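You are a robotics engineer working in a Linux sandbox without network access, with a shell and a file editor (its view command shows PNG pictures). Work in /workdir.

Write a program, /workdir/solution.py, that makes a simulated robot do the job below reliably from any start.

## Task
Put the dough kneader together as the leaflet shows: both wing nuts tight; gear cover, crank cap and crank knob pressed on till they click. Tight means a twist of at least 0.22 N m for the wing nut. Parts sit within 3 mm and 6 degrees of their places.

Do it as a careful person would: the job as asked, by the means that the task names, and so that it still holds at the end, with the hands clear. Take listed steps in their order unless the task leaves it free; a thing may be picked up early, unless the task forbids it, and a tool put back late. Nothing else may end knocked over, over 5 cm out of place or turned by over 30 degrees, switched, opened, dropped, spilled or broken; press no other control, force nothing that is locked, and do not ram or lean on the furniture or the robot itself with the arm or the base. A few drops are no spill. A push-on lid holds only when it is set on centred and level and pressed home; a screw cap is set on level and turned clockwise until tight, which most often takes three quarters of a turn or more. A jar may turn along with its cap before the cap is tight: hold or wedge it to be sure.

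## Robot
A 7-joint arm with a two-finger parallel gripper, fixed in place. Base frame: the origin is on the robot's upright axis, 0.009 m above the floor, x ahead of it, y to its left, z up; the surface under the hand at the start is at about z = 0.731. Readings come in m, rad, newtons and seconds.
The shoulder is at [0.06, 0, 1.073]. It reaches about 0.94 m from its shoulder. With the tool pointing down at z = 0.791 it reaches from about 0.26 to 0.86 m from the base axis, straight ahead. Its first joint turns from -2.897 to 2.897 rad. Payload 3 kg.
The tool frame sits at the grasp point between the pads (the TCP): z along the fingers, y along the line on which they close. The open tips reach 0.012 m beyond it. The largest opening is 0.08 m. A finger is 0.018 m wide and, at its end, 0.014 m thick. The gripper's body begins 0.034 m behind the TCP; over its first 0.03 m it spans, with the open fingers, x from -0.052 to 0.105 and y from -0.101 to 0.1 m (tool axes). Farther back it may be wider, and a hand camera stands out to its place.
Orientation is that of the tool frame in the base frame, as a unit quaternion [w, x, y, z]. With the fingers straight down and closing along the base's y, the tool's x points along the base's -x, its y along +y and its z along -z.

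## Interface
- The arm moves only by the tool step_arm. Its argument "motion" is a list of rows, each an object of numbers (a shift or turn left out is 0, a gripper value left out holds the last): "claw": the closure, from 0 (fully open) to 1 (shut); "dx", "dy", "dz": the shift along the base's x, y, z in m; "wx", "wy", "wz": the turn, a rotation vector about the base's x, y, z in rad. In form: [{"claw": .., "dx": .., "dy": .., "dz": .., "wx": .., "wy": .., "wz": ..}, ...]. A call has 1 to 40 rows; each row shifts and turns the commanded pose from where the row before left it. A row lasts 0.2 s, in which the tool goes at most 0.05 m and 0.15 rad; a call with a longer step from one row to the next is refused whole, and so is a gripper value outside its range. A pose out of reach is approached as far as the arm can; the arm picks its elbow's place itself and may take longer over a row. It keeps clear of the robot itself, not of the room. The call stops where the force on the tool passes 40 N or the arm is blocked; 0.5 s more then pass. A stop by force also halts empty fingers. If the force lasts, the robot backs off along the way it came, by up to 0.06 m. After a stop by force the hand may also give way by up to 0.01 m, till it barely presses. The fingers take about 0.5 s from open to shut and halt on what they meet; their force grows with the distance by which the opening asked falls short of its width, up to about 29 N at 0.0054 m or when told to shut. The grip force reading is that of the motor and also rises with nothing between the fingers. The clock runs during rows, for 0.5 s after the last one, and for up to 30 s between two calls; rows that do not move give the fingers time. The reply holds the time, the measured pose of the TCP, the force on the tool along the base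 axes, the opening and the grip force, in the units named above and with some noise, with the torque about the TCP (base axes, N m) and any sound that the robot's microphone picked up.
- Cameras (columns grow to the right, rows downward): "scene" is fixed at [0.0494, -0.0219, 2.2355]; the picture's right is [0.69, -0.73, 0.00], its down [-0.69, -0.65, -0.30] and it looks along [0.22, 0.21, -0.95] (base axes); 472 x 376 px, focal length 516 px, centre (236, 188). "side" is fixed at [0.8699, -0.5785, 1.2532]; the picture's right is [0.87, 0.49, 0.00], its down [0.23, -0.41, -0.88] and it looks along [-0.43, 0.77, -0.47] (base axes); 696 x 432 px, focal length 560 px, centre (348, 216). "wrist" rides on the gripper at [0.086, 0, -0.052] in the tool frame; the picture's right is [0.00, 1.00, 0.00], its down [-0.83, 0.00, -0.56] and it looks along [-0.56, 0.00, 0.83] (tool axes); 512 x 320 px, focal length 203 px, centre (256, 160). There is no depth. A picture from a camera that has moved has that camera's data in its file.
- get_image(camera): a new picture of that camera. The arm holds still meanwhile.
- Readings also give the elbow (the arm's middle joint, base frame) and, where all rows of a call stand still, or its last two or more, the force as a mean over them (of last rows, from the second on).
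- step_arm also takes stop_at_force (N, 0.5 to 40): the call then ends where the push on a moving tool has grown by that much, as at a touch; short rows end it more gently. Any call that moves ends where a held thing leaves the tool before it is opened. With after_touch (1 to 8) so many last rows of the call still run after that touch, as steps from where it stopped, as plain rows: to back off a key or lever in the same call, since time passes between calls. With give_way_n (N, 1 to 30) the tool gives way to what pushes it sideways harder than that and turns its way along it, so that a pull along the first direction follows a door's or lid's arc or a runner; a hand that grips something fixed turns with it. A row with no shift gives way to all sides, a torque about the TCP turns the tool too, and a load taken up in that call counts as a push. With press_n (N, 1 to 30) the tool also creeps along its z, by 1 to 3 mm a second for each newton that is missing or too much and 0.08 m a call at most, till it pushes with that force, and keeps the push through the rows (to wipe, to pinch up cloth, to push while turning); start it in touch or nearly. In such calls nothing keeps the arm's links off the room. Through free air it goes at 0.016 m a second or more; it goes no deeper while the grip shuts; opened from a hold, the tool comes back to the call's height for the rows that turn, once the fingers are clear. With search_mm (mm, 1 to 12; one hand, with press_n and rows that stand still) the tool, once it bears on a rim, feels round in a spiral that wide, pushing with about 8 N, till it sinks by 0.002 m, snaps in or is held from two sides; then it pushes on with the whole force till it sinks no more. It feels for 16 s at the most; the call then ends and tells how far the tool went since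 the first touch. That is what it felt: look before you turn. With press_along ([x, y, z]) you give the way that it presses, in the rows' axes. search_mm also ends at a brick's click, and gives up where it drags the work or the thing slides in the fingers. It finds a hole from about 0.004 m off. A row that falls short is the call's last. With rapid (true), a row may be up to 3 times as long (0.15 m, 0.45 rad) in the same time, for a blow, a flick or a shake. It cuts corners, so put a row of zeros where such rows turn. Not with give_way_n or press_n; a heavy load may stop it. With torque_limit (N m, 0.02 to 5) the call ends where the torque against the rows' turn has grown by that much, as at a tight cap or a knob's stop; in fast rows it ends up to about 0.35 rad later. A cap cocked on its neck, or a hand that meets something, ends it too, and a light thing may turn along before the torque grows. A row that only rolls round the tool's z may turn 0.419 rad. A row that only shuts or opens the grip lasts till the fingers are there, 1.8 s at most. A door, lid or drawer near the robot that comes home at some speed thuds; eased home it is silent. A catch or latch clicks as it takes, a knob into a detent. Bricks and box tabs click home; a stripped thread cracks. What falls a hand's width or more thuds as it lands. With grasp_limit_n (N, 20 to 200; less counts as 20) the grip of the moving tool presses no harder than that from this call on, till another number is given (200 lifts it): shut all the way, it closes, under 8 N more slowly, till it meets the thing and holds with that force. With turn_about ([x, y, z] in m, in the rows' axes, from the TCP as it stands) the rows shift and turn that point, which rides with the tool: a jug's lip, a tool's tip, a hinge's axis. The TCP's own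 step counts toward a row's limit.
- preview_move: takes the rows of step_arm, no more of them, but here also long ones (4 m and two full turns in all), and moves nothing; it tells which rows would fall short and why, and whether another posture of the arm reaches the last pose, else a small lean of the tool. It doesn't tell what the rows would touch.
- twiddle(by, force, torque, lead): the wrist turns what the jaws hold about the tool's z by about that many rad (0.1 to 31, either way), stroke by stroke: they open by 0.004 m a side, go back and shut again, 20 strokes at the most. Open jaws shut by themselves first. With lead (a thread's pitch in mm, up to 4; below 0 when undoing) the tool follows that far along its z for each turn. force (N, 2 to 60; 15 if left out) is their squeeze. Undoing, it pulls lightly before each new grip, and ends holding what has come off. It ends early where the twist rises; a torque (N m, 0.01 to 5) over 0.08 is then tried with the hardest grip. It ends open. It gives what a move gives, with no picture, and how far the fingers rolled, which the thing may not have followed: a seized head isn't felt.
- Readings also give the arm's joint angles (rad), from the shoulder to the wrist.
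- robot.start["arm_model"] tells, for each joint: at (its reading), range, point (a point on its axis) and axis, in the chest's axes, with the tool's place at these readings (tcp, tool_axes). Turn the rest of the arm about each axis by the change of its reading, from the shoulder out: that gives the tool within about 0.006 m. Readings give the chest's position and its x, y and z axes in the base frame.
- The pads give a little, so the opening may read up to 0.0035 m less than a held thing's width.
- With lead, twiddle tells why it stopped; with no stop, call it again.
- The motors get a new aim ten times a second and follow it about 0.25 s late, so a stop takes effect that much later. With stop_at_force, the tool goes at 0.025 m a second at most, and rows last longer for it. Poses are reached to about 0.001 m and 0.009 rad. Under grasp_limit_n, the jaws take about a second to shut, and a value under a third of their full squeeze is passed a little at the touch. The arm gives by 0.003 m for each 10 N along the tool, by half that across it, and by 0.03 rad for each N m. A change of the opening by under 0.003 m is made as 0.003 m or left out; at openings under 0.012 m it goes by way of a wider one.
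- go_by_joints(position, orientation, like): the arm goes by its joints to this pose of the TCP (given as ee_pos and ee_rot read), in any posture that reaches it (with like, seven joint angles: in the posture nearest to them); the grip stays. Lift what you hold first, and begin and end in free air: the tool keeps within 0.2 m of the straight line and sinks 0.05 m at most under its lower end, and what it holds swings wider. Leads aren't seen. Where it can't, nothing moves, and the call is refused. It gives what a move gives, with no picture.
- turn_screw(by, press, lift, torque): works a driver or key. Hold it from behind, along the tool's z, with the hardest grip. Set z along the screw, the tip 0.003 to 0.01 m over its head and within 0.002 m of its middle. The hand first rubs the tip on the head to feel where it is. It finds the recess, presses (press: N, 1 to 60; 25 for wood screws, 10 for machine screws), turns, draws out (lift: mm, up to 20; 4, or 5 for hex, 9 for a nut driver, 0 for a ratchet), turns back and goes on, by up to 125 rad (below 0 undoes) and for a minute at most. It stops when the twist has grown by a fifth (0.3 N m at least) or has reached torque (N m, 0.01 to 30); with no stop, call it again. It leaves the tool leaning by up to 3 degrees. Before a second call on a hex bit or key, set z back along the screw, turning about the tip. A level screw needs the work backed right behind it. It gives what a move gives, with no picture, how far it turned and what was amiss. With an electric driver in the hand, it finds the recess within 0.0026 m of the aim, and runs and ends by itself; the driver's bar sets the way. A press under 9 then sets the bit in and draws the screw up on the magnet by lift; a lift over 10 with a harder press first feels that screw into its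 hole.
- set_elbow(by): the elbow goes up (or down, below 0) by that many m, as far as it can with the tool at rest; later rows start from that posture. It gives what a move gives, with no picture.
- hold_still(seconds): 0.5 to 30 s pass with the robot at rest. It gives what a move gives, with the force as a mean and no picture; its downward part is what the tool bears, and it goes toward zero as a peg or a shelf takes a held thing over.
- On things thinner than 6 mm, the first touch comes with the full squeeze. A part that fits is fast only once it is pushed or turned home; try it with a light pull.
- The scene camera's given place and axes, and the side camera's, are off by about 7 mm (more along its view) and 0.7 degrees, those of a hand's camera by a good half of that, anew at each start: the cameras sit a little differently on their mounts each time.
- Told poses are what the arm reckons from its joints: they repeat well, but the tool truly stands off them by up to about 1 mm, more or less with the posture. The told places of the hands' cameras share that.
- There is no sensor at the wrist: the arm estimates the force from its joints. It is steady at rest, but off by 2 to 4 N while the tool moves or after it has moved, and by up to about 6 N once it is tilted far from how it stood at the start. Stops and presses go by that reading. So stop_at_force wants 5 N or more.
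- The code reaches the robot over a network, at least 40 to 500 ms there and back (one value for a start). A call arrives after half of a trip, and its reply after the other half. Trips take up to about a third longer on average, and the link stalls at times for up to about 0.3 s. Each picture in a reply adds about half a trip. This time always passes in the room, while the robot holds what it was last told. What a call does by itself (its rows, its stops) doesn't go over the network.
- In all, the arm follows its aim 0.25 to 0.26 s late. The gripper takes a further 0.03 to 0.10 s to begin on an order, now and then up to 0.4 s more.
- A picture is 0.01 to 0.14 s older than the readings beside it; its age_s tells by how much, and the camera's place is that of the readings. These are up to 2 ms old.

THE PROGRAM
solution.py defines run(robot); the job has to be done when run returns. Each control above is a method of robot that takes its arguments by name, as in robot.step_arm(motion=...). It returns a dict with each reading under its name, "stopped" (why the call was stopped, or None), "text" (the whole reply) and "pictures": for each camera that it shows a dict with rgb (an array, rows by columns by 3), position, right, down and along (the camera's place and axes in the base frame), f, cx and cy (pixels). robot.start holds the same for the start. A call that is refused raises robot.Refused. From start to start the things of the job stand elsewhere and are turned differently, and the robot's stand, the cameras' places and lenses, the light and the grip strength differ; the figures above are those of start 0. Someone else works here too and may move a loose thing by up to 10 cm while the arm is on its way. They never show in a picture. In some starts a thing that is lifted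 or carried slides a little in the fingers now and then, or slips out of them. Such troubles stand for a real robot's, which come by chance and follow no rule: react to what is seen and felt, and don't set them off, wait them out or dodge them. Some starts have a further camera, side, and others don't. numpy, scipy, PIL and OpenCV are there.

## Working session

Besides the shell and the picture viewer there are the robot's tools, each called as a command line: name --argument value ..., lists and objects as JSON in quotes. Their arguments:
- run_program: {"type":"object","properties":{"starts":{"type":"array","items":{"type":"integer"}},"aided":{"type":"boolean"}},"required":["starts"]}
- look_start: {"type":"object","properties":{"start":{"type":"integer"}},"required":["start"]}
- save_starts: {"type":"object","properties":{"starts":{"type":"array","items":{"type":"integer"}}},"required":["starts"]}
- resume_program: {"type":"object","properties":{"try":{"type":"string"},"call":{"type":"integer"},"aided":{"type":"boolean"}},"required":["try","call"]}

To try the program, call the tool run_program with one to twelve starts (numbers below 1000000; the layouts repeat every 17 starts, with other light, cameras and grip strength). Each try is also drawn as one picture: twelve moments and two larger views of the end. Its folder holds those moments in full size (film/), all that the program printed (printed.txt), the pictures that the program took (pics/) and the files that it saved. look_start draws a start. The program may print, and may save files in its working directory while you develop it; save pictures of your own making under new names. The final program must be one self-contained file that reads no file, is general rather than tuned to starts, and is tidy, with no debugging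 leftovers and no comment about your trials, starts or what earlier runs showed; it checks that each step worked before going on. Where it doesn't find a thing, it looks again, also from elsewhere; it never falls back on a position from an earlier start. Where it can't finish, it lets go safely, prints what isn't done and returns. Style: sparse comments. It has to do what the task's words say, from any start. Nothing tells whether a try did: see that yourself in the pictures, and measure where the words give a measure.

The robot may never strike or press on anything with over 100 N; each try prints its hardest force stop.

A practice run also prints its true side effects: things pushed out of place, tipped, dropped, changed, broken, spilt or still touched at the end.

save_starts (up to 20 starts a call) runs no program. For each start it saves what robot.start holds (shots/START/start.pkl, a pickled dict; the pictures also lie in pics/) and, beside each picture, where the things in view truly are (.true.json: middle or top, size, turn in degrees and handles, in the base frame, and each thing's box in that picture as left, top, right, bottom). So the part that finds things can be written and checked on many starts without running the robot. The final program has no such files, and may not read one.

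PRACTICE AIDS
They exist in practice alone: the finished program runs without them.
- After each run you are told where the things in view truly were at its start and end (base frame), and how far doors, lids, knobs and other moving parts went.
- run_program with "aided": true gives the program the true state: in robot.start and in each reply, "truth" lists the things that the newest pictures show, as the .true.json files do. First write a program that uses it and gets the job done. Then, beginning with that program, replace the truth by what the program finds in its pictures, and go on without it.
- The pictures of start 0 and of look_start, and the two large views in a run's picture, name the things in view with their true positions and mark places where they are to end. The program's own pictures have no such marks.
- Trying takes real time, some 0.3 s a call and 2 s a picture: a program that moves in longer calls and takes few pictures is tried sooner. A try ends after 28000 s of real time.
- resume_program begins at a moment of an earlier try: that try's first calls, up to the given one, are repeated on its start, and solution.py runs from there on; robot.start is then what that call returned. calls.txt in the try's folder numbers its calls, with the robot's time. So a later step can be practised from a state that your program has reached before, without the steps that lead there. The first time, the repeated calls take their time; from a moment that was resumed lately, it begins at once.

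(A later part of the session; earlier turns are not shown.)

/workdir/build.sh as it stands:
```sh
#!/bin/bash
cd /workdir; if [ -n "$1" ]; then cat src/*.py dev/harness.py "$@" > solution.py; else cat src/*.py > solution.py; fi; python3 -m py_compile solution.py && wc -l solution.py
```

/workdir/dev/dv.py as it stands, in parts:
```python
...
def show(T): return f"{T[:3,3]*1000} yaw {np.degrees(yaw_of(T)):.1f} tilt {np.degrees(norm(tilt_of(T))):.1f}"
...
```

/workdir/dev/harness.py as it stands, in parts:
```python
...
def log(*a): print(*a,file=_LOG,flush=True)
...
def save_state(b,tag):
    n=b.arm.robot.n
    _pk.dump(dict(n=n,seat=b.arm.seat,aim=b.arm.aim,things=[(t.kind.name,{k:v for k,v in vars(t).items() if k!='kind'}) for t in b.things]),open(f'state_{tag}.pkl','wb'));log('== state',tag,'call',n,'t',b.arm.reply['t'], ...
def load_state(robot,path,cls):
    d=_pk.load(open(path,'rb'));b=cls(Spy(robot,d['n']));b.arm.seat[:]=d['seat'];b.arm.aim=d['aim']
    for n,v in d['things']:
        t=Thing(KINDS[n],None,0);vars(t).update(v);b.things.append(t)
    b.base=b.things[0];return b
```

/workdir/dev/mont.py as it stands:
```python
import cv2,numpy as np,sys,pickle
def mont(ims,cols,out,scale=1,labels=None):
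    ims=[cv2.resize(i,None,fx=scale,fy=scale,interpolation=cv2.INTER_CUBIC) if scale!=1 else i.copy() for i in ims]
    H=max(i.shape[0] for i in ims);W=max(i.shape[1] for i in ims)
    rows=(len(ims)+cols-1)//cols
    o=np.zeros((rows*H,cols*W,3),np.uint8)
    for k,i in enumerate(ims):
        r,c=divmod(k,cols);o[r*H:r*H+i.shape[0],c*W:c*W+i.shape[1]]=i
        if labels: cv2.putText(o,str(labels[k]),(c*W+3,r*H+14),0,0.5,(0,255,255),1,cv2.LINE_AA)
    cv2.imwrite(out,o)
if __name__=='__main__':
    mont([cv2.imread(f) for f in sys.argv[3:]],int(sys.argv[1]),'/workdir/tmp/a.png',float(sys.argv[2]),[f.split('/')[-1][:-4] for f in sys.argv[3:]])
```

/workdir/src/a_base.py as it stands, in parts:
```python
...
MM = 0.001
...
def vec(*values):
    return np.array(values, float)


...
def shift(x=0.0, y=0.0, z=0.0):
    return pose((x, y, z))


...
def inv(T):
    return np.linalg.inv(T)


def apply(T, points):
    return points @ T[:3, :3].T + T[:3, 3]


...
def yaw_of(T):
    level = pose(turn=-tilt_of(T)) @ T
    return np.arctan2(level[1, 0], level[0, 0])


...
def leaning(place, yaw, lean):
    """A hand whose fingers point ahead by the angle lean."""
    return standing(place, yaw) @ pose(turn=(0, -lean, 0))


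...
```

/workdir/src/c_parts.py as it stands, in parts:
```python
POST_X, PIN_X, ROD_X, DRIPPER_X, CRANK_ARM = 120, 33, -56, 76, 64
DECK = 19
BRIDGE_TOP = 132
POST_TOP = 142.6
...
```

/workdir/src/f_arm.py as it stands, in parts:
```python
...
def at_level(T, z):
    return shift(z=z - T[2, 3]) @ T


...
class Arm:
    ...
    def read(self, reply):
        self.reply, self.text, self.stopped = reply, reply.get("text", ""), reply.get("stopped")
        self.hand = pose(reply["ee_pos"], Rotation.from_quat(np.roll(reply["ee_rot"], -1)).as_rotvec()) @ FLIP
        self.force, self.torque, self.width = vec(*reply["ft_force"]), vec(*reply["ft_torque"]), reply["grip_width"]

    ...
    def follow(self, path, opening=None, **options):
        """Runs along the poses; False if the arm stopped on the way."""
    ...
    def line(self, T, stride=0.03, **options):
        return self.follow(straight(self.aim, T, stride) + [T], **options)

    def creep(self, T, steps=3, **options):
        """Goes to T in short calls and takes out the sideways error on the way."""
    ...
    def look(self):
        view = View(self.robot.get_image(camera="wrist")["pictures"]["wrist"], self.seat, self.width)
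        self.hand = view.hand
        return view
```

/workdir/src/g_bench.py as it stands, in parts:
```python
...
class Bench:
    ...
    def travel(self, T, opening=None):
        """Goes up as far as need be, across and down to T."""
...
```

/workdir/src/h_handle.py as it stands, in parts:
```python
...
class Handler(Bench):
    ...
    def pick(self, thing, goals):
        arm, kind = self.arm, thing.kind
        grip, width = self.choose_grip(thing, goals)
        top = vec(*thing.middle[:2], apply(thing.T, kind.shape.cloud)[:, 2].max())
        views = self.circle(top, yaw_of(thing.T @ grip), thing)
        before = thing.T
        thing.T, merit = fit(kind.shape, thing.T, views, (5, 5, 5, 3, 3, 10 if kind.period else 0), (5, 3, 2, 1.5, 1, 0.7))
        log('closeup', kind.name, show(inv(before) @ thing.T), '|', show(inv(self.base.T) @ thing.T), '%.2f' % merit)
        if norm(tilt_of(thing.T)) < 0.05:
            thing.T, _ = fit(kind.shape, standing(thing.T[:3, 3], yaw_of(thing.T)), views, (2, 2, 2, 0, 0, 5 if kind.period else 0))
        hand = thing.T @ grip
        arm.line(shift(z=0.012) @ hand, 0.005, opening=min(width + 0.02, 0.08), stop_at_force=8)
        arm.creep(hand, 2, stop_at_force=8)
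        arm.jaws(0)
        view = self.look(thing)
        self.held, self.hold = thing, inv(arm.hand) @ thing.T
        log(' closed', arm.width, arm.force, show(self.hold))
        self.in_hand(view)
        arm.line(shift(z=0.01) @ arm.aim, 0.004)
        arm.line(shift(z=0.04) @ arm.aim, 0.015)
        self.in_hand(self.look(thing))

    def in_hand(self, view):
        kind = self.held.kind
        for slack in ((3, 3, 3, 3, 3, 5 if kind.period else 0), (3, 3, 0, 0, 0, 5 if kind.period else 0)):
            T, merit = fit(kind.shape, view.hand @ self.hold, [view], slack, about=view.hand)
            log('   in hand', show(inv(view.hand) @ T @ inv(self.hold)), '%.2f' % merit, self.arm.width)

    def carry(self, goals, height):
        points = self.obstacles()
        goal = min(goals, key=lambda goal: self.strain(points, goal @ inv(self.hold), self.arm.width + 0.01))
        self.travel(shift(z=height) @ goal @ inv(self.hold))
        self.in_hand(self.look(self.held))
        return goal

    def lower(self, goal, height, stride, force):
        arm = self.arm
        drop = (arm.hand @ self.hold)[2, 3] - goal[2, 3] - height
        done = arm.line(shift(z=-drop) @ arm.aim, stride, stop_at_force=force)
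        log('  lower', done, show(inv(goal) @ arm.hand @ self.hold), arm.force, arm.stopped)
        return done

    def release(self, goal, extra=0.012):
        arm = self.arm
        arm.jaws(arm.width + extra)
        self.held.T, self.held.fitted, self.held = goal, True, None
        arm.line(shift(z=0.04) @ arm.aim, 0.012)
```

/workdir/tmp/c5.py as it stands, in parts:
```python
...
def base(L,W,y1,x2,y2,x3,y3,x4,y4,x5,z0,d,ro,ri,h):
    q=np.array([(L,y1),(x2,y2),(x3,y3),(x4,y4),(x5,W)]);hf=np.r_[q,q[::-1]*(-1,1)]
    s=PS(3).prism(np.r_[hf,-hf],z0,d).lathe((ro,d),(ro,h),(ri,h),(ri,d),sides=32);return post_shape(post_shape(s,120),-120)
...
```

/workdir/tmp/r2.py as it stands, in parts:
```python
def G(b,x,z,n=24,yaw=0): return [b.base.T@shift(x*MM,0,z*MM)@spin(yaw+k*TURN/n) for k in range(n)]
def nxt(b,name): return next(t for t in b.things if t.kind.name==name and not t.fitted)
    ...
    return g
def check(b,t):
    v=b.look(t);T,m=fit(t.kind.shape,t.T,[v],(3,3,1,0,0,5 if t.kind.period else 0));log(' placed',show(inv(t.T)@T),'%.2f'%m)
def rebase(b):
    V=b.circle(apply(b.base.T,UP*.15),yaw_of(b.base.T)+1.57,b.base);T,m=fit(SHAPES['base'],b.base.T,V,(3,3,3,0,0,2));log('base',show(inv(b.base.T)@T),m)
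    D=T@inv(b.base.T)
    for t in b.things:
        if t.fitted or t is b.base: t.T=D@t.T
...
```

run_program --starts '[4]'

```text
start 4: the program ran to its end; ended at 382 s after 214 calls; force stops 0; side effects: none; picture: runs/009_start4/film.png
truly, at the start (base frame, m): kneader base middle [0.506, 0.173, 0.818], turned -59.0 degrees; kneader bowl middle [0.349, 0.558, 0.8], turned -122.0 degrees; drive shaft middle [0.382, 0.343, 0.82], turned -57.0 degrees; dough blade middle [0.227, 0.413, 0.78], turned -141.0 degrees; pillar sleeve middle [0.491, 0.414, 0.807], turned -57.0 degrees; pillar sleeve middle [0.436, 0.379, 0.807], turned -57.0 degrees; kneader bridge middle [0.71, -0.153, 0.781], turned 33.0 degrees; post washer middle [0.5, -0.069, 0.763], turned -57.0 degrees; post washer middle [0.53, -0.115, 0.763], turned -57.0 degrees; brass bush middle [0.664, -0.099, 0.763], turned -57.0 degrees; large gear middle [0.559, -0.06, 0.764], turned 55.0 degrees; steel pinion middle [0.428, -0.032, 0.775], turned -106.0 degrees; kneader crank middle [0.665, 0.008, 0.768], turned -57.0 degrees; breaker rod middle [0.254, 0.338, 0.795], turned -57.0 degrees; water dripper middle [0.38, 0.075, 0.769], turned 105.0 degrees; wing nut middle [0.623, -0.13, 0.764], turned -19.0 degrees
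truly, at the end (base frame, m): kneader base middle [0.506, 0.173, 0.818], turned -59.0 degrees; kneader bowl middle [0.331, 0.558, 0.8], turned -124.0 degrees; drive shaft middle [0.506, 0.173, 0.832], turned -120.0 degrees; dough blade middle [0.497, 0.168, 0.796], turned -120.0 degrees; pillar sleeve middle [0.446, 0.277, 0.819], turned -52.0 degrees; pillar sleeve middle [0.568, 0.069, 0.819], turned -32.0 degrees; kneader bridge middle [0.505, 0.173, 0.89], turned -59.0 degrees; post washer middle [0.53, -0.115, 0.763], turned -57.0 degrees; brass bush middle [0.664, -0.099, 0.763], turned -57.0 degrees; large gear middle [0.559, -0.06, 0.764], turned 55.0 degrees; steel pinion middle [0.428, -0.032, 0.775], turned -106.0 degrees; kneader crank middle [0.665, 0.008, 0.768], turned -57.0 degrees; breaker rod middle [0.254, 0.338, 0.795], turned -57.0 degrees; water dripper middle [0.38, 0.075, 0.769], turned 105.0 degrees; wing nut middle [0.623, -0.13, 0.764], turned -19.0 degrees; wing nut middle [0.563, -0.141, 0.764], turned 94.0 degrees
```

```bash
cd /workdir && cat runs/009_start4/log.txt
```

```text
base [506.06 171.97 746.67] yaw -59.5 tilt [0. 0.] 0.70
bridge [ 709.89 -153.71  766.3 ] yaw 33.0 tilt [ 0.  -0.2] 1.03
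bowl [349.7  558.   755.24] yaw 0.2 tilt [1.6 0.1] 1.01
cover [719.19  61.47 754.1 ] yaw -57.0 tilt [ 0.3 -0.4] 0.99
sleeve [490.53 413.37 754.  ] yaw 11.5 tilt [0.2 0.2] 1.09
sleeve [436.12 377.98 753.96] yaw -10.7 tilt [0.1 0. ] 1.09
dripper [378.82  74.52 746.01] yaw 27.5 tilt [0.6 0.2] 1.11
gear [558.72 -60.88 754.5 ] yaw 6.1 tilt [0.2 0.1] 1.14
blade [237.35 414.03 754.97] yaw 99.9 tilt [-0.3  0.2] 1.00
crank [648.46  33.08 755.51] yaw -56.8 tilt [ 0.8 -2. ] 0.92
knob [597.87   0.33 756.31] yaw -0.2 tilt [ 0.  -0.6] 0.93
bush [ 663.98 -100.24  754.32] yaw -23.4 tilt [ 1.1 -3. ] 1.01
cap [630.5  -50.07 755.24] yaw 1.2 tilt [ 1.  -0.7] 0.99
nut [ 562.24 -141.86  753.92] yaw 93.8 tilt [0.2 1.4] 0.98
nut [ 621.98 -130.87  754.21] yaw 161.4 tilt [-0.9 -0.1] 0.97
rod [253.31 338.8  754.96] yaw -4.6 tilt [1.5 0.4] 0.88
shaft [380.93 342.33 754.14] yaw -0.3 tilt [-0.   0.3] 0.97
pinion [427.04 -32.3  745.23] yaw 4.1 tilt [-0.6 -0.1] 0.83
washer [499.77 -69.47 762.15] yaw -3.0 tilt [ 0.9 -1.2] 0.91
washer [ 529.77 -115.67  762.41] yaw 13.9 tilt [-1.8 -0.3] 0.99
== state survey call 36 t 45.8 cpu 16
base [ 0.42 -0.02 -0.68] yaw 0.0 tilt [-0.  0.] 0.8259479508913772
closeup bowl [ 1.36 -1.13 -1.22] yaw 0.0 tilt [-1.6 -0.4] | [-410.75   61.97    7.99] yaw 59.6 tilt [ 0.2 -0.2] 0.74
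 closed 0.0 [-0.2 -0.6  5.5] [  0.38  70.22 -99.88] yaw -89.9 tilt [-8.4 -0.1]
   in hand [ 0.54  0.64 -0.27] yaw -0.0 tilt [-0.4 -1.4] 0.17 0.0
   in hand [0.21 0.41 0.  ] yaw -0.0 tilt [-0. -0.] 0.16 0.0
   in hand [-0.01 -1.22 -0.2 ] yaw 0.0 tilt [ 0.4 -0. ] 0.16 0.0
   in hand [-0.36  0.09  0.  ] yaw 0.0 tilt [-0. -0.] 0.16 0.0
   in hand [-0.37  0.95 -0.69] yaw -0.0 tilt [ 0.2 -0.5] 0.25 0.0
   in hand [-1.01  0.52  0.  ] yaw 0.0 tilt [ 0. -0.] 0.25 0.0
  crept [-0.83  0.19  6.34] yaw 0.0 tilt [0.2 0.4] [-1.5  0.6  1. ]
  lower True [-0.85  0.7  -0.26] yaw 0.0 tilt [0.2 0.4] [-0.3 -0.3  0.4] None
  lower True [-0.73  0.22 -1.66] yaw 0.0 tilt [0.2 0.4] [-1.9  0.9  1.2] None
 placed [-1.34  0.88 -0.33] yaw -0.0 tilt [ 0. -0.] 0.29
== state bowl1 call 67 t 119.4 cpu 17
closeup shaft [ 0.73 -0.35 -0.27] yaw 2.1 tilt [-0.1 -0. ] | [-210.05  -20.82    7.88] yaw 61.3 tilt [-0.3  0. ] 0.75
 closed 0.01 [-2.3 -0.9  0.4] [  -0.75   -0.34 -116.36] yaw -89.8 tilt [-0.2  0. ]
   in hand [-0.36  0.16  0.13] yaw -0.1 tilt [-0.  -0.1] 0.78 0.01
   in hand [-0.15  0.17 -0.  ] yaw -0.0 tilt [-0. -0.] 0.77 0.01
   in hand [-0.05  0.2  -0.1 ] yaw -0.0 tilt [-0.1  0. ] 0.76 0.01
   in hand [-0.19  0.11 -0.  ] yaw -0.6 tilt [-0. -0.] 0.76 0.01
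   in hand [-0.72 -0.22  0.34] yaw -0.4 tilt [ 0.  -0.3] 0.79 0.01
   in hand [-0.1  -0.18 -0.  ] yaw -0.2 tilt [ 0. -0.] 0.79 0.01
  crept [-0.52  0.18 13.25] yaw 0.1 tilt [-0.   0.1] [-0.7  0.2  0.8]
  lower True [-0.38  0.21  8.05] yaw 0.1 tilt [-0.   0.1] [-0.3  0.1  0.9] None
  lower True [-0.36 -0.15 -1.65] yaw 0.1 tilt [-0.   0.1] [-1.1  0.5 -1. ] None
 placed [-0.51 -2.7  -0.27] yaw -0.3 tilt [-0. -0.] 0.68
== state shaft2 call 92 t 161.4 cpu 17
closeup blade [-0.43 -0.85 -0.86] yaw -0.1 tilt [-0.  -0.2] | [-344.7  -107.9     8.12] yaw 159.3 tilt [-0.3  0. ] 0.80
 closed 0.0208 [-1.4 -0.7  0.4] [  0.22   0.38 -49.19] yaw 45.0 tilt [-0.1 -0.1]
   in hand [-0.03 -0.41 -0.17] yaw 0.1 tilt [0.2 0. ] 0.72 0.0208
   in hand [-0.24 -0.34 -0.  ] yaw 0.1 tilt [ 0. -0.] 0.72 0.0208
   in hand [ 0.23 -0.48 -0.22] yaw 0.1 tilt [0.4 0.4] 0.74 0.0208
   in hand [-0.23 -0.34 -0.  ] yaw 0.1 tilt [0. 0.] 0.74 0.0208
   in hand [ 0.16 -0.03 -0.15] yaw 0.1 tilt [0.3 0.4] 0.74 0.0208
   in hand [-0.22  0.07 -0.  ] yaw 0.1 tilt [0. 0.] 0.73 0.0208
  crept [  0.07   0.14 107.33] yaw -0.2 tilt [-0.  -0.3] [-2.1  0.2  1.3]
  lower True [  0.18  -0.27 101.33] yaw -0.2 tilt [-0.  -0.3] [-2.2  0.6  1. ] None
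  lower True [ 0.48  0.25 48.53] yaw -0.2 tilt [-0.  -0.3] [-0.8 -0.6 -0.6] None
  lower True [ 0.31  0.35 42.23] yaw -0.2 tilt [-0.  -0.3] [-0.7  0.1  0.9] None
 placed [-1.78  1.72 -1.74] yaw 0.4 tilt [ 0. -0.] 0.77
== state blade3 call 118 t 206.3 cpu 17
post -120 [ 0.12  0.36 -0.15] yaw -0.0 tilt [-0.  0.] 0.732082633444866
closeup sleeve [ 0.47 -0.78 -0.68] yaw -0.0 tilt [-0.1  0.1] | [-215.38  109.42    7.33] yaw 71.0 tilt [-0.2  0.2] 0.88
 closed 0.02 [-1.4  0.6  0.8] [ -0.6    0.09 -97.9 ] yaw -60.2 tilt [-0.1  0.1]
   in hand [-0.18 -0.15  0.21] yaw -0.0 tilt [-0.  -0.4] 0.91 0.02
   in hand [ 0.25 -0.16 -0.  ] yaw 0.0 tilt [ 0. -0.] 0.90 0.02
   in hand [-0.24 -0.22  0.29] yaw -0.0 tilt [ 0.1 -0.4] 0.91 0.02
   in hand [ 0.3  -0.15 -0.  ] yaw 0.0 tilt [ 0. -0.] 0.90 0.02
   in hand [ 0.25 -0.14 -0.  ] yaw -0.0 tilt [-0.  -0.3] 0.86 0.02
   in hand [ 0.3  -0.15 -0.  ] yaw 0.0 tilt [-0. -0.] 0.84 0.02
  crept [  0.4    0.2  125.01] yaw -0.1 tilt [0.3 0. ] [-1.5 -0.5 -0.2]
  lower True [  0.25   0.04 118.81] yaw -0.1 tilt [0.3 0. ] [ 0.1  0.4 -0.1] None
  lower True [ 0.45 -0.02  3.91] yaw 0.4 tilt [0.3 0. ] [-1.   1.3  1.9] None
  lower False [0.67 0.02 0.51] yaw 0.4 tilt [0.3 0. ] [-1.4  0.7  1.6] stopped in row 7: the force on the tool changed by as much as was asked; the commanded pose now lies on the row's line, as far along as the tool got
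 placed [ 0.44  0.64 -0.51] yaw 0.0 tilt [ 0. -0.] 0.77
== state sleeve4 call 150 t 265.8 cpu 18
post 120 [0.33 0.02 0.16] yaw 0.0 tilt [0. 0.] 0.7342892337784799
closeup sleeve [ 0.8  -0.56 -0.57] yaw -0.0 tilt [-0.2  0.3] | [-212.46   44.62    7.4 ] yaw 48.8 tilt [-0.3  0.1] 0.87
 closed 0.0192 [-2.5  0.   1.5] [  0.57  -0.57 -98.43] yaw -59.8 tilt [-0.2 -0.1]
   in hand [ 0.66  0.34 -0.16] yaw -0.0 tilt [0.  0.2] 0.94 0.0192
   in hand [0.42 0.34 0.  ] yaw -0.0 tilt [0. 0.] 0.94 0.0192
   in hand [ 0.54  0.27 -0.08] yaw -0.0 tilt [0.1 0.2] 0.94 0.0192
   in hand [0.41 0.32 0.  ] yaw -0.0 tilt [0. 0.] 0.94 0.0192
   in hand [-0.34 -0.28  0.08] yaw -0.0 tilt [ 0.1 -0.5] 0.87 0.0192
   in hand [-0.12 -0.22 -0.  ] yaw 0.0 tilt [ 0. -0.] 0.84 0.0192
  crept [ -0.42  -0.42 125.38] yaw 0.2 tilt [-0.2  0. ] [-1.1  1.4  0.6]
  lower True [ -0.09   0.01 118.38] yaw 0.2 tilt [-0.2  0. ] [0.5 1.6 0.8] None
  lower True [ 0.23 -0.64  3.08] yaw 0.2 tilt [-0.3 -0.1] [-1.1 -1.3  1. ] None
  lower False [ 0.17 -0.83  0.78] yaw 0.2 tilt [-0.3 -0.1] [0.3 0.5 1. ] stopped in row 6: the force on the tool changed by as much as was asked; the commanded pose now lies on the row's line, as far along as the tool got
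 placed [ 0.17  0.16 -0.43] yaw 0.0 tilt [ 0. -0.] 0.86
== state sleeve5 call 182 t 325.5 cpu 18
base [ 0.05 -0.17 -0.17] yaw -0.0 tilt [-0.  0.] 0.8028279145777851
closeup bridge [-0.68 -0.73 -0.41] yaw -0.1 tilt [0.2 0.3] | [384.35  10.07  20.08] yaw 92.4 tilt [-0.1  0.1] 0.86
 closed 0.0578 [-0.8  2.9  1.3] [-0.37 -0.4  -6.77] yaw -0.2 tilt [-0.  -0.3]
   in hand [-0.    0.6   0.06] yaw 0.0 tilt [ 0.1 -0.3] 0.93 0.0578
   in hand [-0.02  0.61 -0.  ] yaw 0.0 tilt [-0. -0.] 0.92 0.0578
   in hand [-0.03  0.66  0.03] yaw -0.0 tilt [-0.1 -0.4] 0.89 0.0578
   in hand [-0.1   0.65 -0.  ] yaw -0.0 tilt [-0. -0.] 0.87 0.0578
   in hand [-1.38  0.38 -0.38] yaw 0.1 tilt [ 0.3 -0.1] 0.87 0.0578
   in hand [-1.7   0.46 -0.  ] yaw 0.2 tilt [-0. -0.] 0.86 0.0578
  crept [ 0.45 -0.43 19.02] yaw 0.0 tilt [0.1 0. ] [-0.8  0.1 -2.4]
  lower True [ 0.63  0.07 13.82] yaw -0.2 tilt [0.2 0. ] [ 2.6  2.5 -0.9] None
  lower True [0.07 0.28 6.22] yaw -0.2 tilt [ 0.1 -0.1] [1.3 1.5 2.2] None
  lower False [0.07 0.28 6.22] yaw -0.2 tilt [ 0.1 -0.1] [-1.9  0.1 -0.6] stopped in row 2: the force on the tool changed by as much as was asked; the commanded pose now lies on the row's line, as far along as the tool got
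 placed [0.69 0.05 1.8 ] yaw 0.8 tilt [-0. -0.] 0.55
== state bridge6 call 214 t 381.8 cpu 19
```

```bash
cd /workdir && grep -A9 -E "^# (20[6-9]|21[0-3]) " runs/009_start4/texts.txt | grep -vE "^(joint|elbow|chest|--|ee_rot|mean)" | cut -c1-250 | paste -sd' ' | sed 's/#/\n#/g'; ls runs/009_start4/pics/*.png | tail -4; python3 dev/mont.py 2 1.5 $(ls runs/009_start4/pics/*wrist.png | tail -3) runs/009_start4/pics/118_wrist.png
```

```text
# 206 step_arm {'motion': 3}   t: 372.2 ee_pos: [0.5066, 0.1713, 0.8992] ft_force: [-1.5, 1.2, -2.6] ft_torque: [-0.25, -0.24, -0.02] grip_width: 0.0578 grasp_force: 30.0 
# 207 step_arm {'motion': 3}   t: 373.5 ee_pos: [0.5062, 0.1705, 0.8956] ft_force: [-0.8, 0.1, -2.4] ft_torque: [-0.1, -0.16, 0.01] grip_width: 0.0578 grasp_force: 30.1 
# 208 step_arm {'motion': 7, 'stop_at_force': 6}   t: 375.7 ee_pos: [0.5067, 0.1706, 0.8904] ft_force: [2.6, 2.5, -0.9] ft_torque: [-0.22, -0.14, -0.05] grip_width: 0.0578 grasp_force: 29.9 
# 209 step_arm {'motion': 3, 'stop_at_force': 10}   t: 377.1 ee_pos: [0.5066, 0.1712, 0.8828] ft_force: [1.3, 1.5, 2.2] ft_torque: [-0.21, -0.25, 0.12] grip_width: 0.0578 grasp_force: 29.7 
# 210 step_arm {'motion': 9, 'stop_at_force': 6}   t: 378.4 ee_pos: [0.5066, 0.1712, 0.8828] ft_force: [-1.9, 0.1, -0.6] ft_torque: [-0.3, -0.36, 0.06] grip_width: 0.0578 grasp_force: 29.4 
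# 211 get_image {'camera': 'wrist'}   taken 
# 212 step_arm {'motion': 1}   t: 379.9 ee_pos: [0.5066, 0.1713, 0.8828] ft_force: [-1.5, -0.2, 1.6] ft_torque: [-0.1, -0.29, 0.11] grip_width: 0.0698 grasp_force: 0.1 
# 213 step_arm {'motion': 5}   t: 381.8 ee_pos: [0.5057, 0.1706, 0.9225] ft_force: [0.6, 0.8, -0.1] ft_torque: [-0.12, 0.07, -0.11] grip_width: 0.0698 grasp_force: 0.0
runs/009_start4/pics/235_wrist.png
runs/009_start4/pics/238_wrist.png
runs/009_start4/pics/245_wrist.png
runs/009_start4/pics/248_wrist.png[ WARN:0@0.023] global loadsave.cpp:275 findDecoder imread_('runs/009_start4/pics/118_wrist.png'): can't open/read file: check file path/integrity
Traceback (most recent call last):
  File "/workdir/dev/mont.py", line 12, in <module>
    mont([cv2.imread(f) for f in sys.argv[3:]],int(sys.argv[1]),'/workdir/tmp/a.png',float(sys.argv[2]),[f.split('/')[-1][:-4] for f in sys.argv[3:]])
    ~~~~^^^^^^^^^^^^^^^^^^^^^^^^^^^^^^^^^^^^^^^^^^^^^^^^^^^^^^^^^^^^^^^^^^^^^^^^^^^^^^^^^^^^^^^^^^^^^^^^^^^^^^^^^^^^^^^^^^^^^^^^^^^^^^^^^^^^^^^^^^^^^^
  File "/workdir/dev/mont.py", line 3, in mont
    ims=[cv2.resize(i,None,fx=scale,fy=scale,interpolation=cv2.INTER_CUBIC) if scale!=1 else i.copy() for i in ims]
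         ~~~~~~~~~~^^^^^^^^^^^^^^^^^^^^^^^^^^^^^^^^^^^^^^^^^^^^^^^^^^^^^^^^
cv2.error: OpenCV(4.12.0) /io/opencv/modules/imgproc/src/resize.cpp:4208: error: (-215:Assertion failed) !ssize.empty() in function 'resize'
```

View /workdir/tmp/a.png

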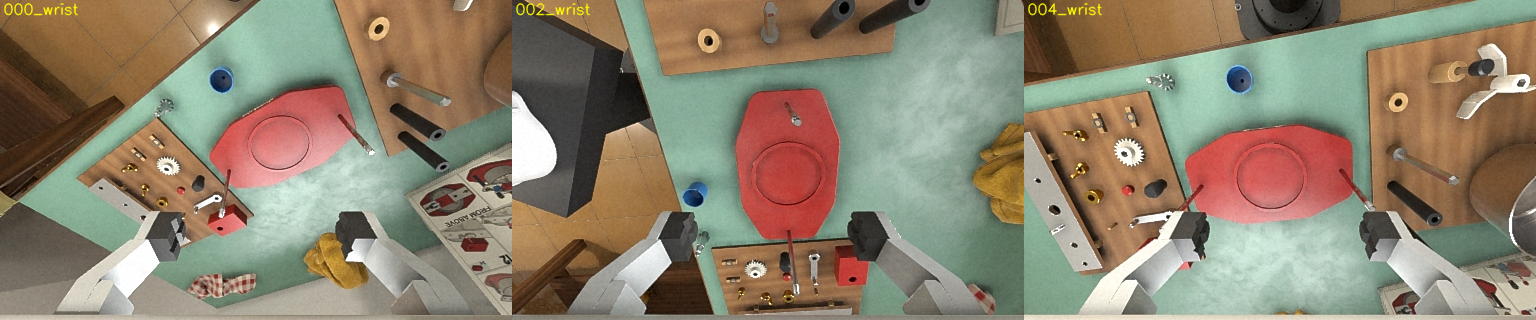

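```bash
cd /workdir && python3 dev/mont.py 2 1.5 $(ls runs/009_start4/pics/*wrist.png | tail -4); tail -2 runs/009_start4/calls.txt
```

```text
213 381.8 s step_arm
214 382.1 s get_image
```

View /workdir/tmp/a.png

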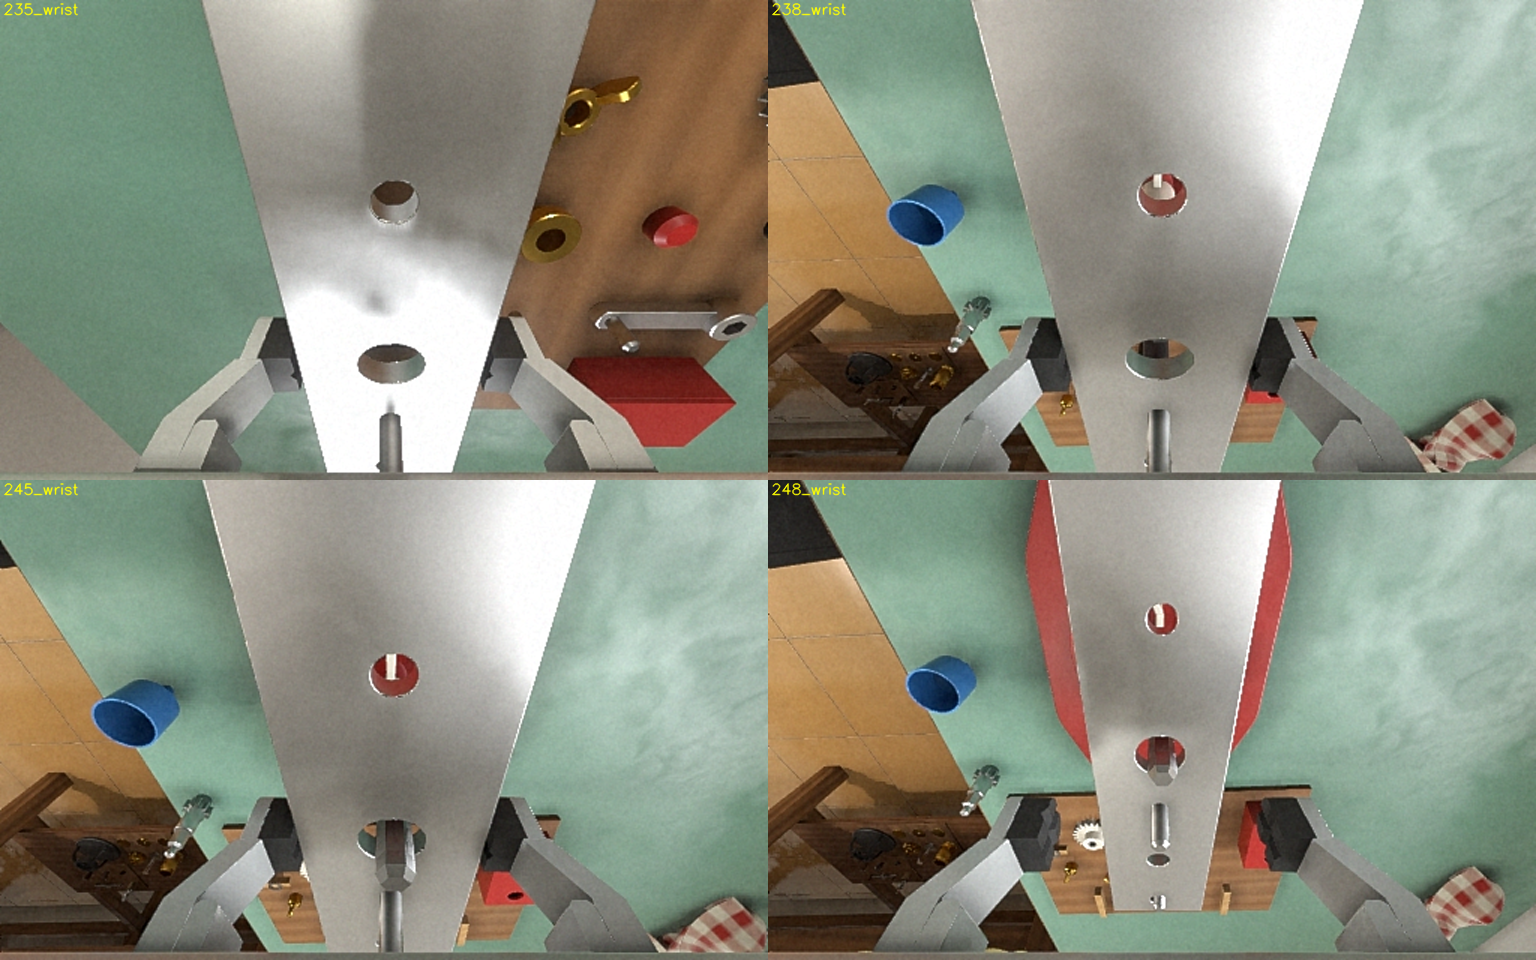

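```bash
cd /workdir && cat > tmp/r4.py <<'EOF'
def run(robot):
    b=load_state(robot,'/workdir/runs/009_start4/state_bridge6.pkl',Handler);a=b.arm
    for x in (-.11,.11):
        b.travel(leaning(apply(b.base.T,vec(x,-.06,.175)),yaw_of(b.base.T)+1.57,.5));o=a.robot.get_image(camera='wrist')
    for t in o['truth']: log(t)
EOF
./build.sh tmp/r2.py tmp/r4.py
```

```text
1023 solution.py
```

resume_program --try "009_start4" --call 213 --aided true

```text
start 4: the program ran to its end; ended at 389 s after 4 calls; force stops 0; side effects: none; picture: runs/010_start4/film.png
truly, at the start (base frame, m): kneader base middle [0.506, 0.173, 0.818], turned -59.0 degrees; kneader bowl middle [0.349, 0.558, 0.8], turned -122.0 degrees; drive shaft middle [0.382, 0.343, 0.82], turned -57.0 degrees; dough blade middle [0.227, 0.413, 0.78], turned -141.0 degrees; pillar sleeve middle [0.491, 0.414, 0.807], turned -57.0 degrees; pillar sleeve middle [0.436, 0.379, 0.807], turned -57.0 degrees; kneader bridge middle [0.71, -0.153, 0.781], turned 33.0 degrees; post washer middle [0.5, -0.069, 0.763], turned -57.0 degrees; post washer middle [0.53, -0.115, 0.763], turned -57.0 degrees; brass bush middle [0.664, -0.099, 0.763], turned -57.0 degrees; large gear middle [0.559, -0.06, 0.764], turned 55.0 degrees; steel pinion middle [0.428, -0.032, 0.775], turned -106.0 degrees; kneader crank middle [0.665, 0.008, 0.768], turned -57.0 degrees; breaker rod middle [0.254, 0.338, 0.795], turned -57.0 degrees; water dripper middle [0.38, 0.075, 0.769], turned 105.0 degrees; wing nut middle [0.623, -0.13, 0.764], turned -19.0 degrees
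truly, at the end (base frame, m): kneader base middle [0.506, 0.173, 0.818], turned -59.0 degrees; kneader bowl middle [0.331, 0.558, 0.8], turned -124.0 degrees; drive shaft middle [0.506, 0.173, 0.832], turned -120.0 degrees; dough blade middle [0.497, 0.168, 0.796], turned -120.0 degrees; pillar sleeve middle [0.446, 0.277, 0.819], turned -52.0 degrees; pillar sleeve middle [0.568, 0.069, 0.819], turned -32.0 degrees; kneader bridge middle [0.505, 0.173, 0.89], turned -59.0 degrees; post washer middle [0.53, -0.115, 0.763], turned -57.0 degrees; brass bush middle [0.664, -0.099, 0.763], turned -57.0 degrees; large gear middle [0.559, -0.06, 0.764], turned 55.0 degrees; steel pinion middle [0.428, -0.032, 0.775], turned -106.0 degrees; kneader crank middle [0.665, 0.008, 0.768], turned -57.0 degrees; breaker rod middle [0.254, 0.338, 0.795], turned -57.0 degrees; water dripper middle [0.38, 0.075, 0.769], turned 105.0 degrees; wing nut middle [0.623, -0.13, 0.764], turned -19.0 degrees; wing nut middle [0.563, -0.141, 0.764], turned 94.0 degrees
```

```bash
cd /workdir && R=$(ls -d runs/010*); cat $R/log.txt | head -8; python3 dev/mont.py 2 1.5 $(ls $R/pics/*wrist.png | tail -2)
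```

```text
{'name': 'kneader base', 'centre': [0.506, 0.173, 0.818], 'size': [0.28, 0.17, 0.143], 'yaw': -59.0, 'tilt': 0, 'foot_top_z': [0.747, 0.889]}
{'name': 'kneader bowl', 'centre': [0.331, 0.558, 0.8], 'size': [0.169, 0.169, 0.091], 'yaw': -124.0, 'tilt': 0, 'foot_top_z': [0.755, 0.845]}
{'name': 'drive shaft', 'centre': [0.506, 0.173, 0.832], 'size': [0.022, 0.022, 0.13], 'yaw': -120.0, 'tilt': 0, 'foot_top_z': [0.767, 0.897]}
{'name': 'dough blade', 'centre': [0.497, 0.168, 0.796], 'size': [0.097, 0.1, 0.05], 'yaw': -120.0, 'tilt': 0, 'foot_top_z': [0.77, 0.821]}
{'name': 'pillar sleeve', 'centre': [0.446, 0.277, 0.819], 'size': [0.02, 0.02, 0.105], 'yaw': -52.0, 'tilt': 0, 'foot_top_z': [0.767, 0.872]}
{'name': 'pillar sleeve', 'centre': [0.568, 0.069, 0.819], 'size': [0.02, 0.02, 0.105], 'yaw': -32.0, 'tilt': 0, 'foot_top_z': [0.767, 0.872]}
{'name': 'kneader bridge', 'centre': [0.505, 0.173, 0.89], 'size': [0.27, 0.058, 0.029], 'yaw': -59.0, 'tilt': 0, 'foot_top_z': [0.876, 0.905]}
{'name': 'post washer', 'centre': [0.53, -0.115, 0.763], 'size': [0.016, 0.016, 0.002], 'yaw': -57.0, 'tilt': 0, 'foot_top_z': [0.763, 0.764]}
```

View /workdir/tmp/a.png

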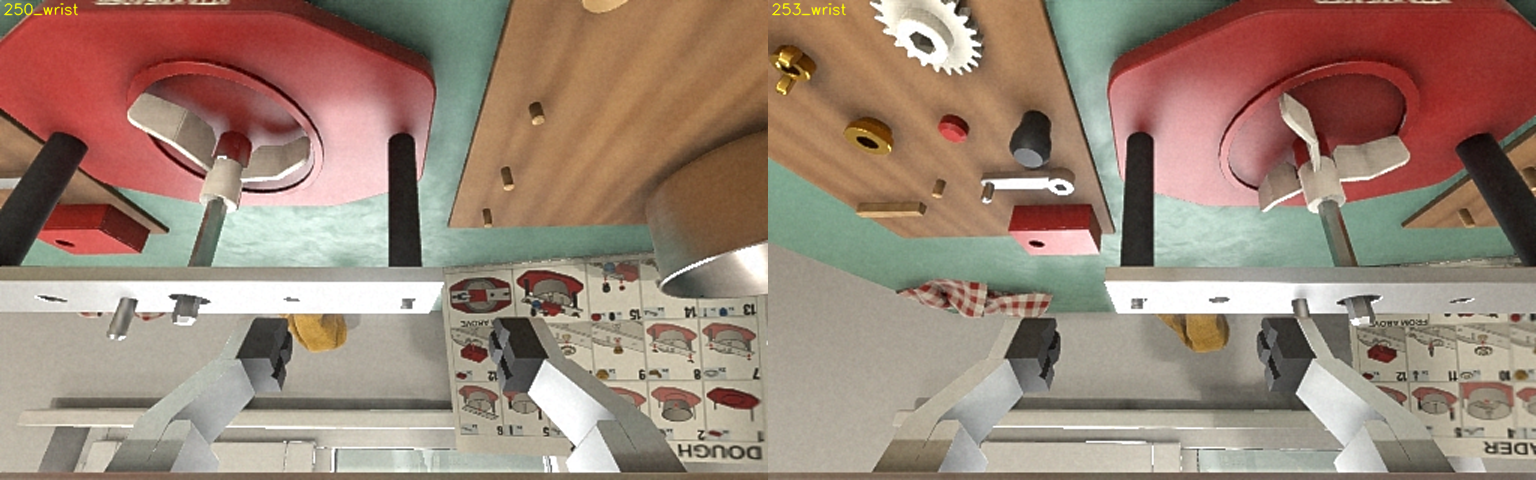

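```bash
cd /workdir && sed -i 's/^DECK = 19/DECK = 20/; s/^BRIDGE_TOP = 132/BRIDGE_TOP = 133/' src/c_parts.py && python3 - <<'EOF'
s=open('/workdir/src/h_handle.py').read()
s=s.replace('''        arm.line(shift(z=0.012) @ hand, 0.005, opening=min(width + 0.02, 0.08), stop_at_force=8)
''','''        self.travel(at_level(hand, top[2] + 0.025), min(width + 0.02, 0.08))
        arm.line(shift(z=0.012) @ hand, 0.005, stop_at_force=10)
''').replace("arm.creep(hand, 2, stop_at_force=8)","arm.creep(hand, 2, stop_at_force=10)").replace('''        self.in_hand(self.look(thing))
''','').replace("for slack in ((3, 3, 3, 3, 3, 5 if kind.period else 0), (3, 3, 0, 0, 0, 5 if kind.period else 0)):","for slack in ((3, 3, 3, 3, 3, 5 if kind.period else 0),):")
open('/workdir/src/h_handle.py','w').write(s)
s=open('/workdir/tmp/r2.py').read()
a=s.index('def put');b=s.index('def check')
s=s[:a]+'''def press(b,g,f,n=6,**kw):
    a=b.arm;a.follow([a.aim]*n,press_n=f,press_along=[0,0,-1],**kw);log('  press',f,kw,show(inv(g)@a.hand@b.hold),a.force,extra(a))
def extra(a): return ' | '.join(l for l in a.text.split('\\n') if l.split(':')[0] not in ('t','ee_pos','ee_rot','ft_force','mean force','ft_torque','grip_width','grasp_force','joint angles','elbow','chest position','chest axes') and not l.startswith('joints allow'))
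def put(b,name,goals,entry,last=0,rel=True,f=8):
    t=nxt(b,name);b.pick(t,goals);a=b.arm
    if name!='bowl': b.hold[1,3]=0
    g=b.carry(goals,(entry+12)*MM)
    a.creep(shift(z=(entry+2)*MM)@g@inv(b.hold));log('  crept',show(inv(g)@a.hand@b.hold),a.force)
    ok=b.lower(g,max(entry-5,last+1)*MM,.001,8)
    if not ok and (a.hand@b.hold)[2,3]-g[2,3]>.003: press(b,g,8,search_mm=4)
    if entry>12: b.lower(g,(last+4)*MM,.005,12)
    if not last: press(b,g,f)
    a.look()
    if rel: b.release(g);check(b,t);save_state(b,name+str(sum(x.fitted for x in b.things)))
    return g
'''+s[b:]
s=s.replace("def check(b,t):\n","def check(b,t):\n    log(' truth',[(x['centre'],x['foot_top_z'],x['yaw'],x['tilt']) for x in b.arm.reply.get('truth',[]) if x['name'].endswith(t.kind.name)])\n")
open('/workdir/tmp/r2.py','w').write(s)
EOF
cat > tmp/r3.py <<'EOF'
def run(robot):
    b=load_state(robot,'/workdir/runs/009_start4/state_survey.pkl',Handler);a=b.arm;rebase(b)
    put(b,'bowl',G(b,0,20),5)
    put(b,'shaft',G(b,0,28,6),13.5)
    put(b,'blade',G(b,0,31.5,6),106,42)
    for x in (-120,120):
        put(b,'sleeve',G(b,x,20),122.6)
    put(b,'bridge',G(b,0,125,1),17.6,f=15)
    for x in (-120,120):
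        put(b,'washer',G(b,x,133),9.6,1)
    g=put(b,'nut',G(b,120,134.6),8,rel=False,f=5,last=-1);save_state(b,'nut')
EOF
sed -i 's/^    g=put(b,.nut.*$//' tmp/r3.py; ./build.sh tmp/r2.py tmp/r3.py
```

```text
1033 solution.py
```

resume_program --try "009_start4" --call 36 --aided true

```text
start 4: the program ran to its end; ended at 427 s after 209 calls; force stops 0; side effects: none; picture: runs/011_start4/film.png
truly, at the start (base frame, m): kneader base middle [0.506, 0.173, 0.818], turned -59.0 degrees; kneader bowl middle [0.349, 0.558, 0.8], turned -122.0 degrees; drive shaft middle [0.382, 0.343, 0.82], turned -57.0 degrees; dough blade middle [0.227, 0.413, 0.78], turned -141.0 degrees; pillar sleeve middle [0.491, 0.414, 0.807], turned -57.0 degrees; pillar sleeve middle [0.436, 0.379, 0.807], turned -57.0 degrees; kneader bridge middle [0.71, -0.153, 0.781], turned 33.0 degrees; post washer middle [0.5, -0.069, 0.763], turned -57.0 degrees; post washer middle [0.53, -0.115, 0.763], turned -57.0 degrees; brass bush middle [0.664, -0.099, 0.763], turned -57.0 degrees; large gear middle [0.559, -0.06, 0.764], turned 55.0 degrees; steel pinion middle [0.428, -0.032, 0.775], turned -106.0 degrees; kneader crank middle [0.665, 0.008, 0.768], turned -57.0 degrees; breaker rod middle [0.254, 0.338, 0.795], turned -57.0 degrees; water dripper middle [0.38, 0.075, 0.769], turned 105.0 degrees; wing nut middle [0.623, -0.13, 0.764], turned -19.0 degrees
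truly, at the end (base frame, m): kneader base middle [0.506, 0.173, 0.818], turned -59.0 degrees; kneader bowl middle [0.506, 0.172, 0.812], turned 132.0 degrees; drive shaft middle [0.506, 0.172, 0.842], turned -120.0 degrees; dough blade middle [0.497, 0.166, 0.806], turned -120.0 degrees; pillar sleeve middle [0.446, 0.276, 0.819], turned -53.0 degrees; pillar sleeve middle [0.567, 0.07, 0.819], turned -105.0 degrees; kneader bridge middle [0.506, 0.172, 0.886], turned -59.0 degrees; post washer middle [0.445, 0.276, 0.88], turned 37.0 degrees; post washer middle [0.568, 0.07, 0.88], turned 56.0 degrees; brass bush middle [0.662, -0.103, 0.763], turned -58.0 degrees; large gear middle [0.56, -0.061, 0.764], turned 54.0 degrees; steel pinion middle [0.428, -0.032, 0.775], turned -106.0 degrees; kneader crank middle [0.663, 0.004, 0.768], turned -58.0 degrees; breaker rod middle [0.253, 0.338, 0.795], turned -57.0 degrees; water dripper middle [0.38, 0.075, 0.769], turned 105.0 degrees; wing nut middle [0.619, -0.134, 0.764], turned -26.0 degrees
```

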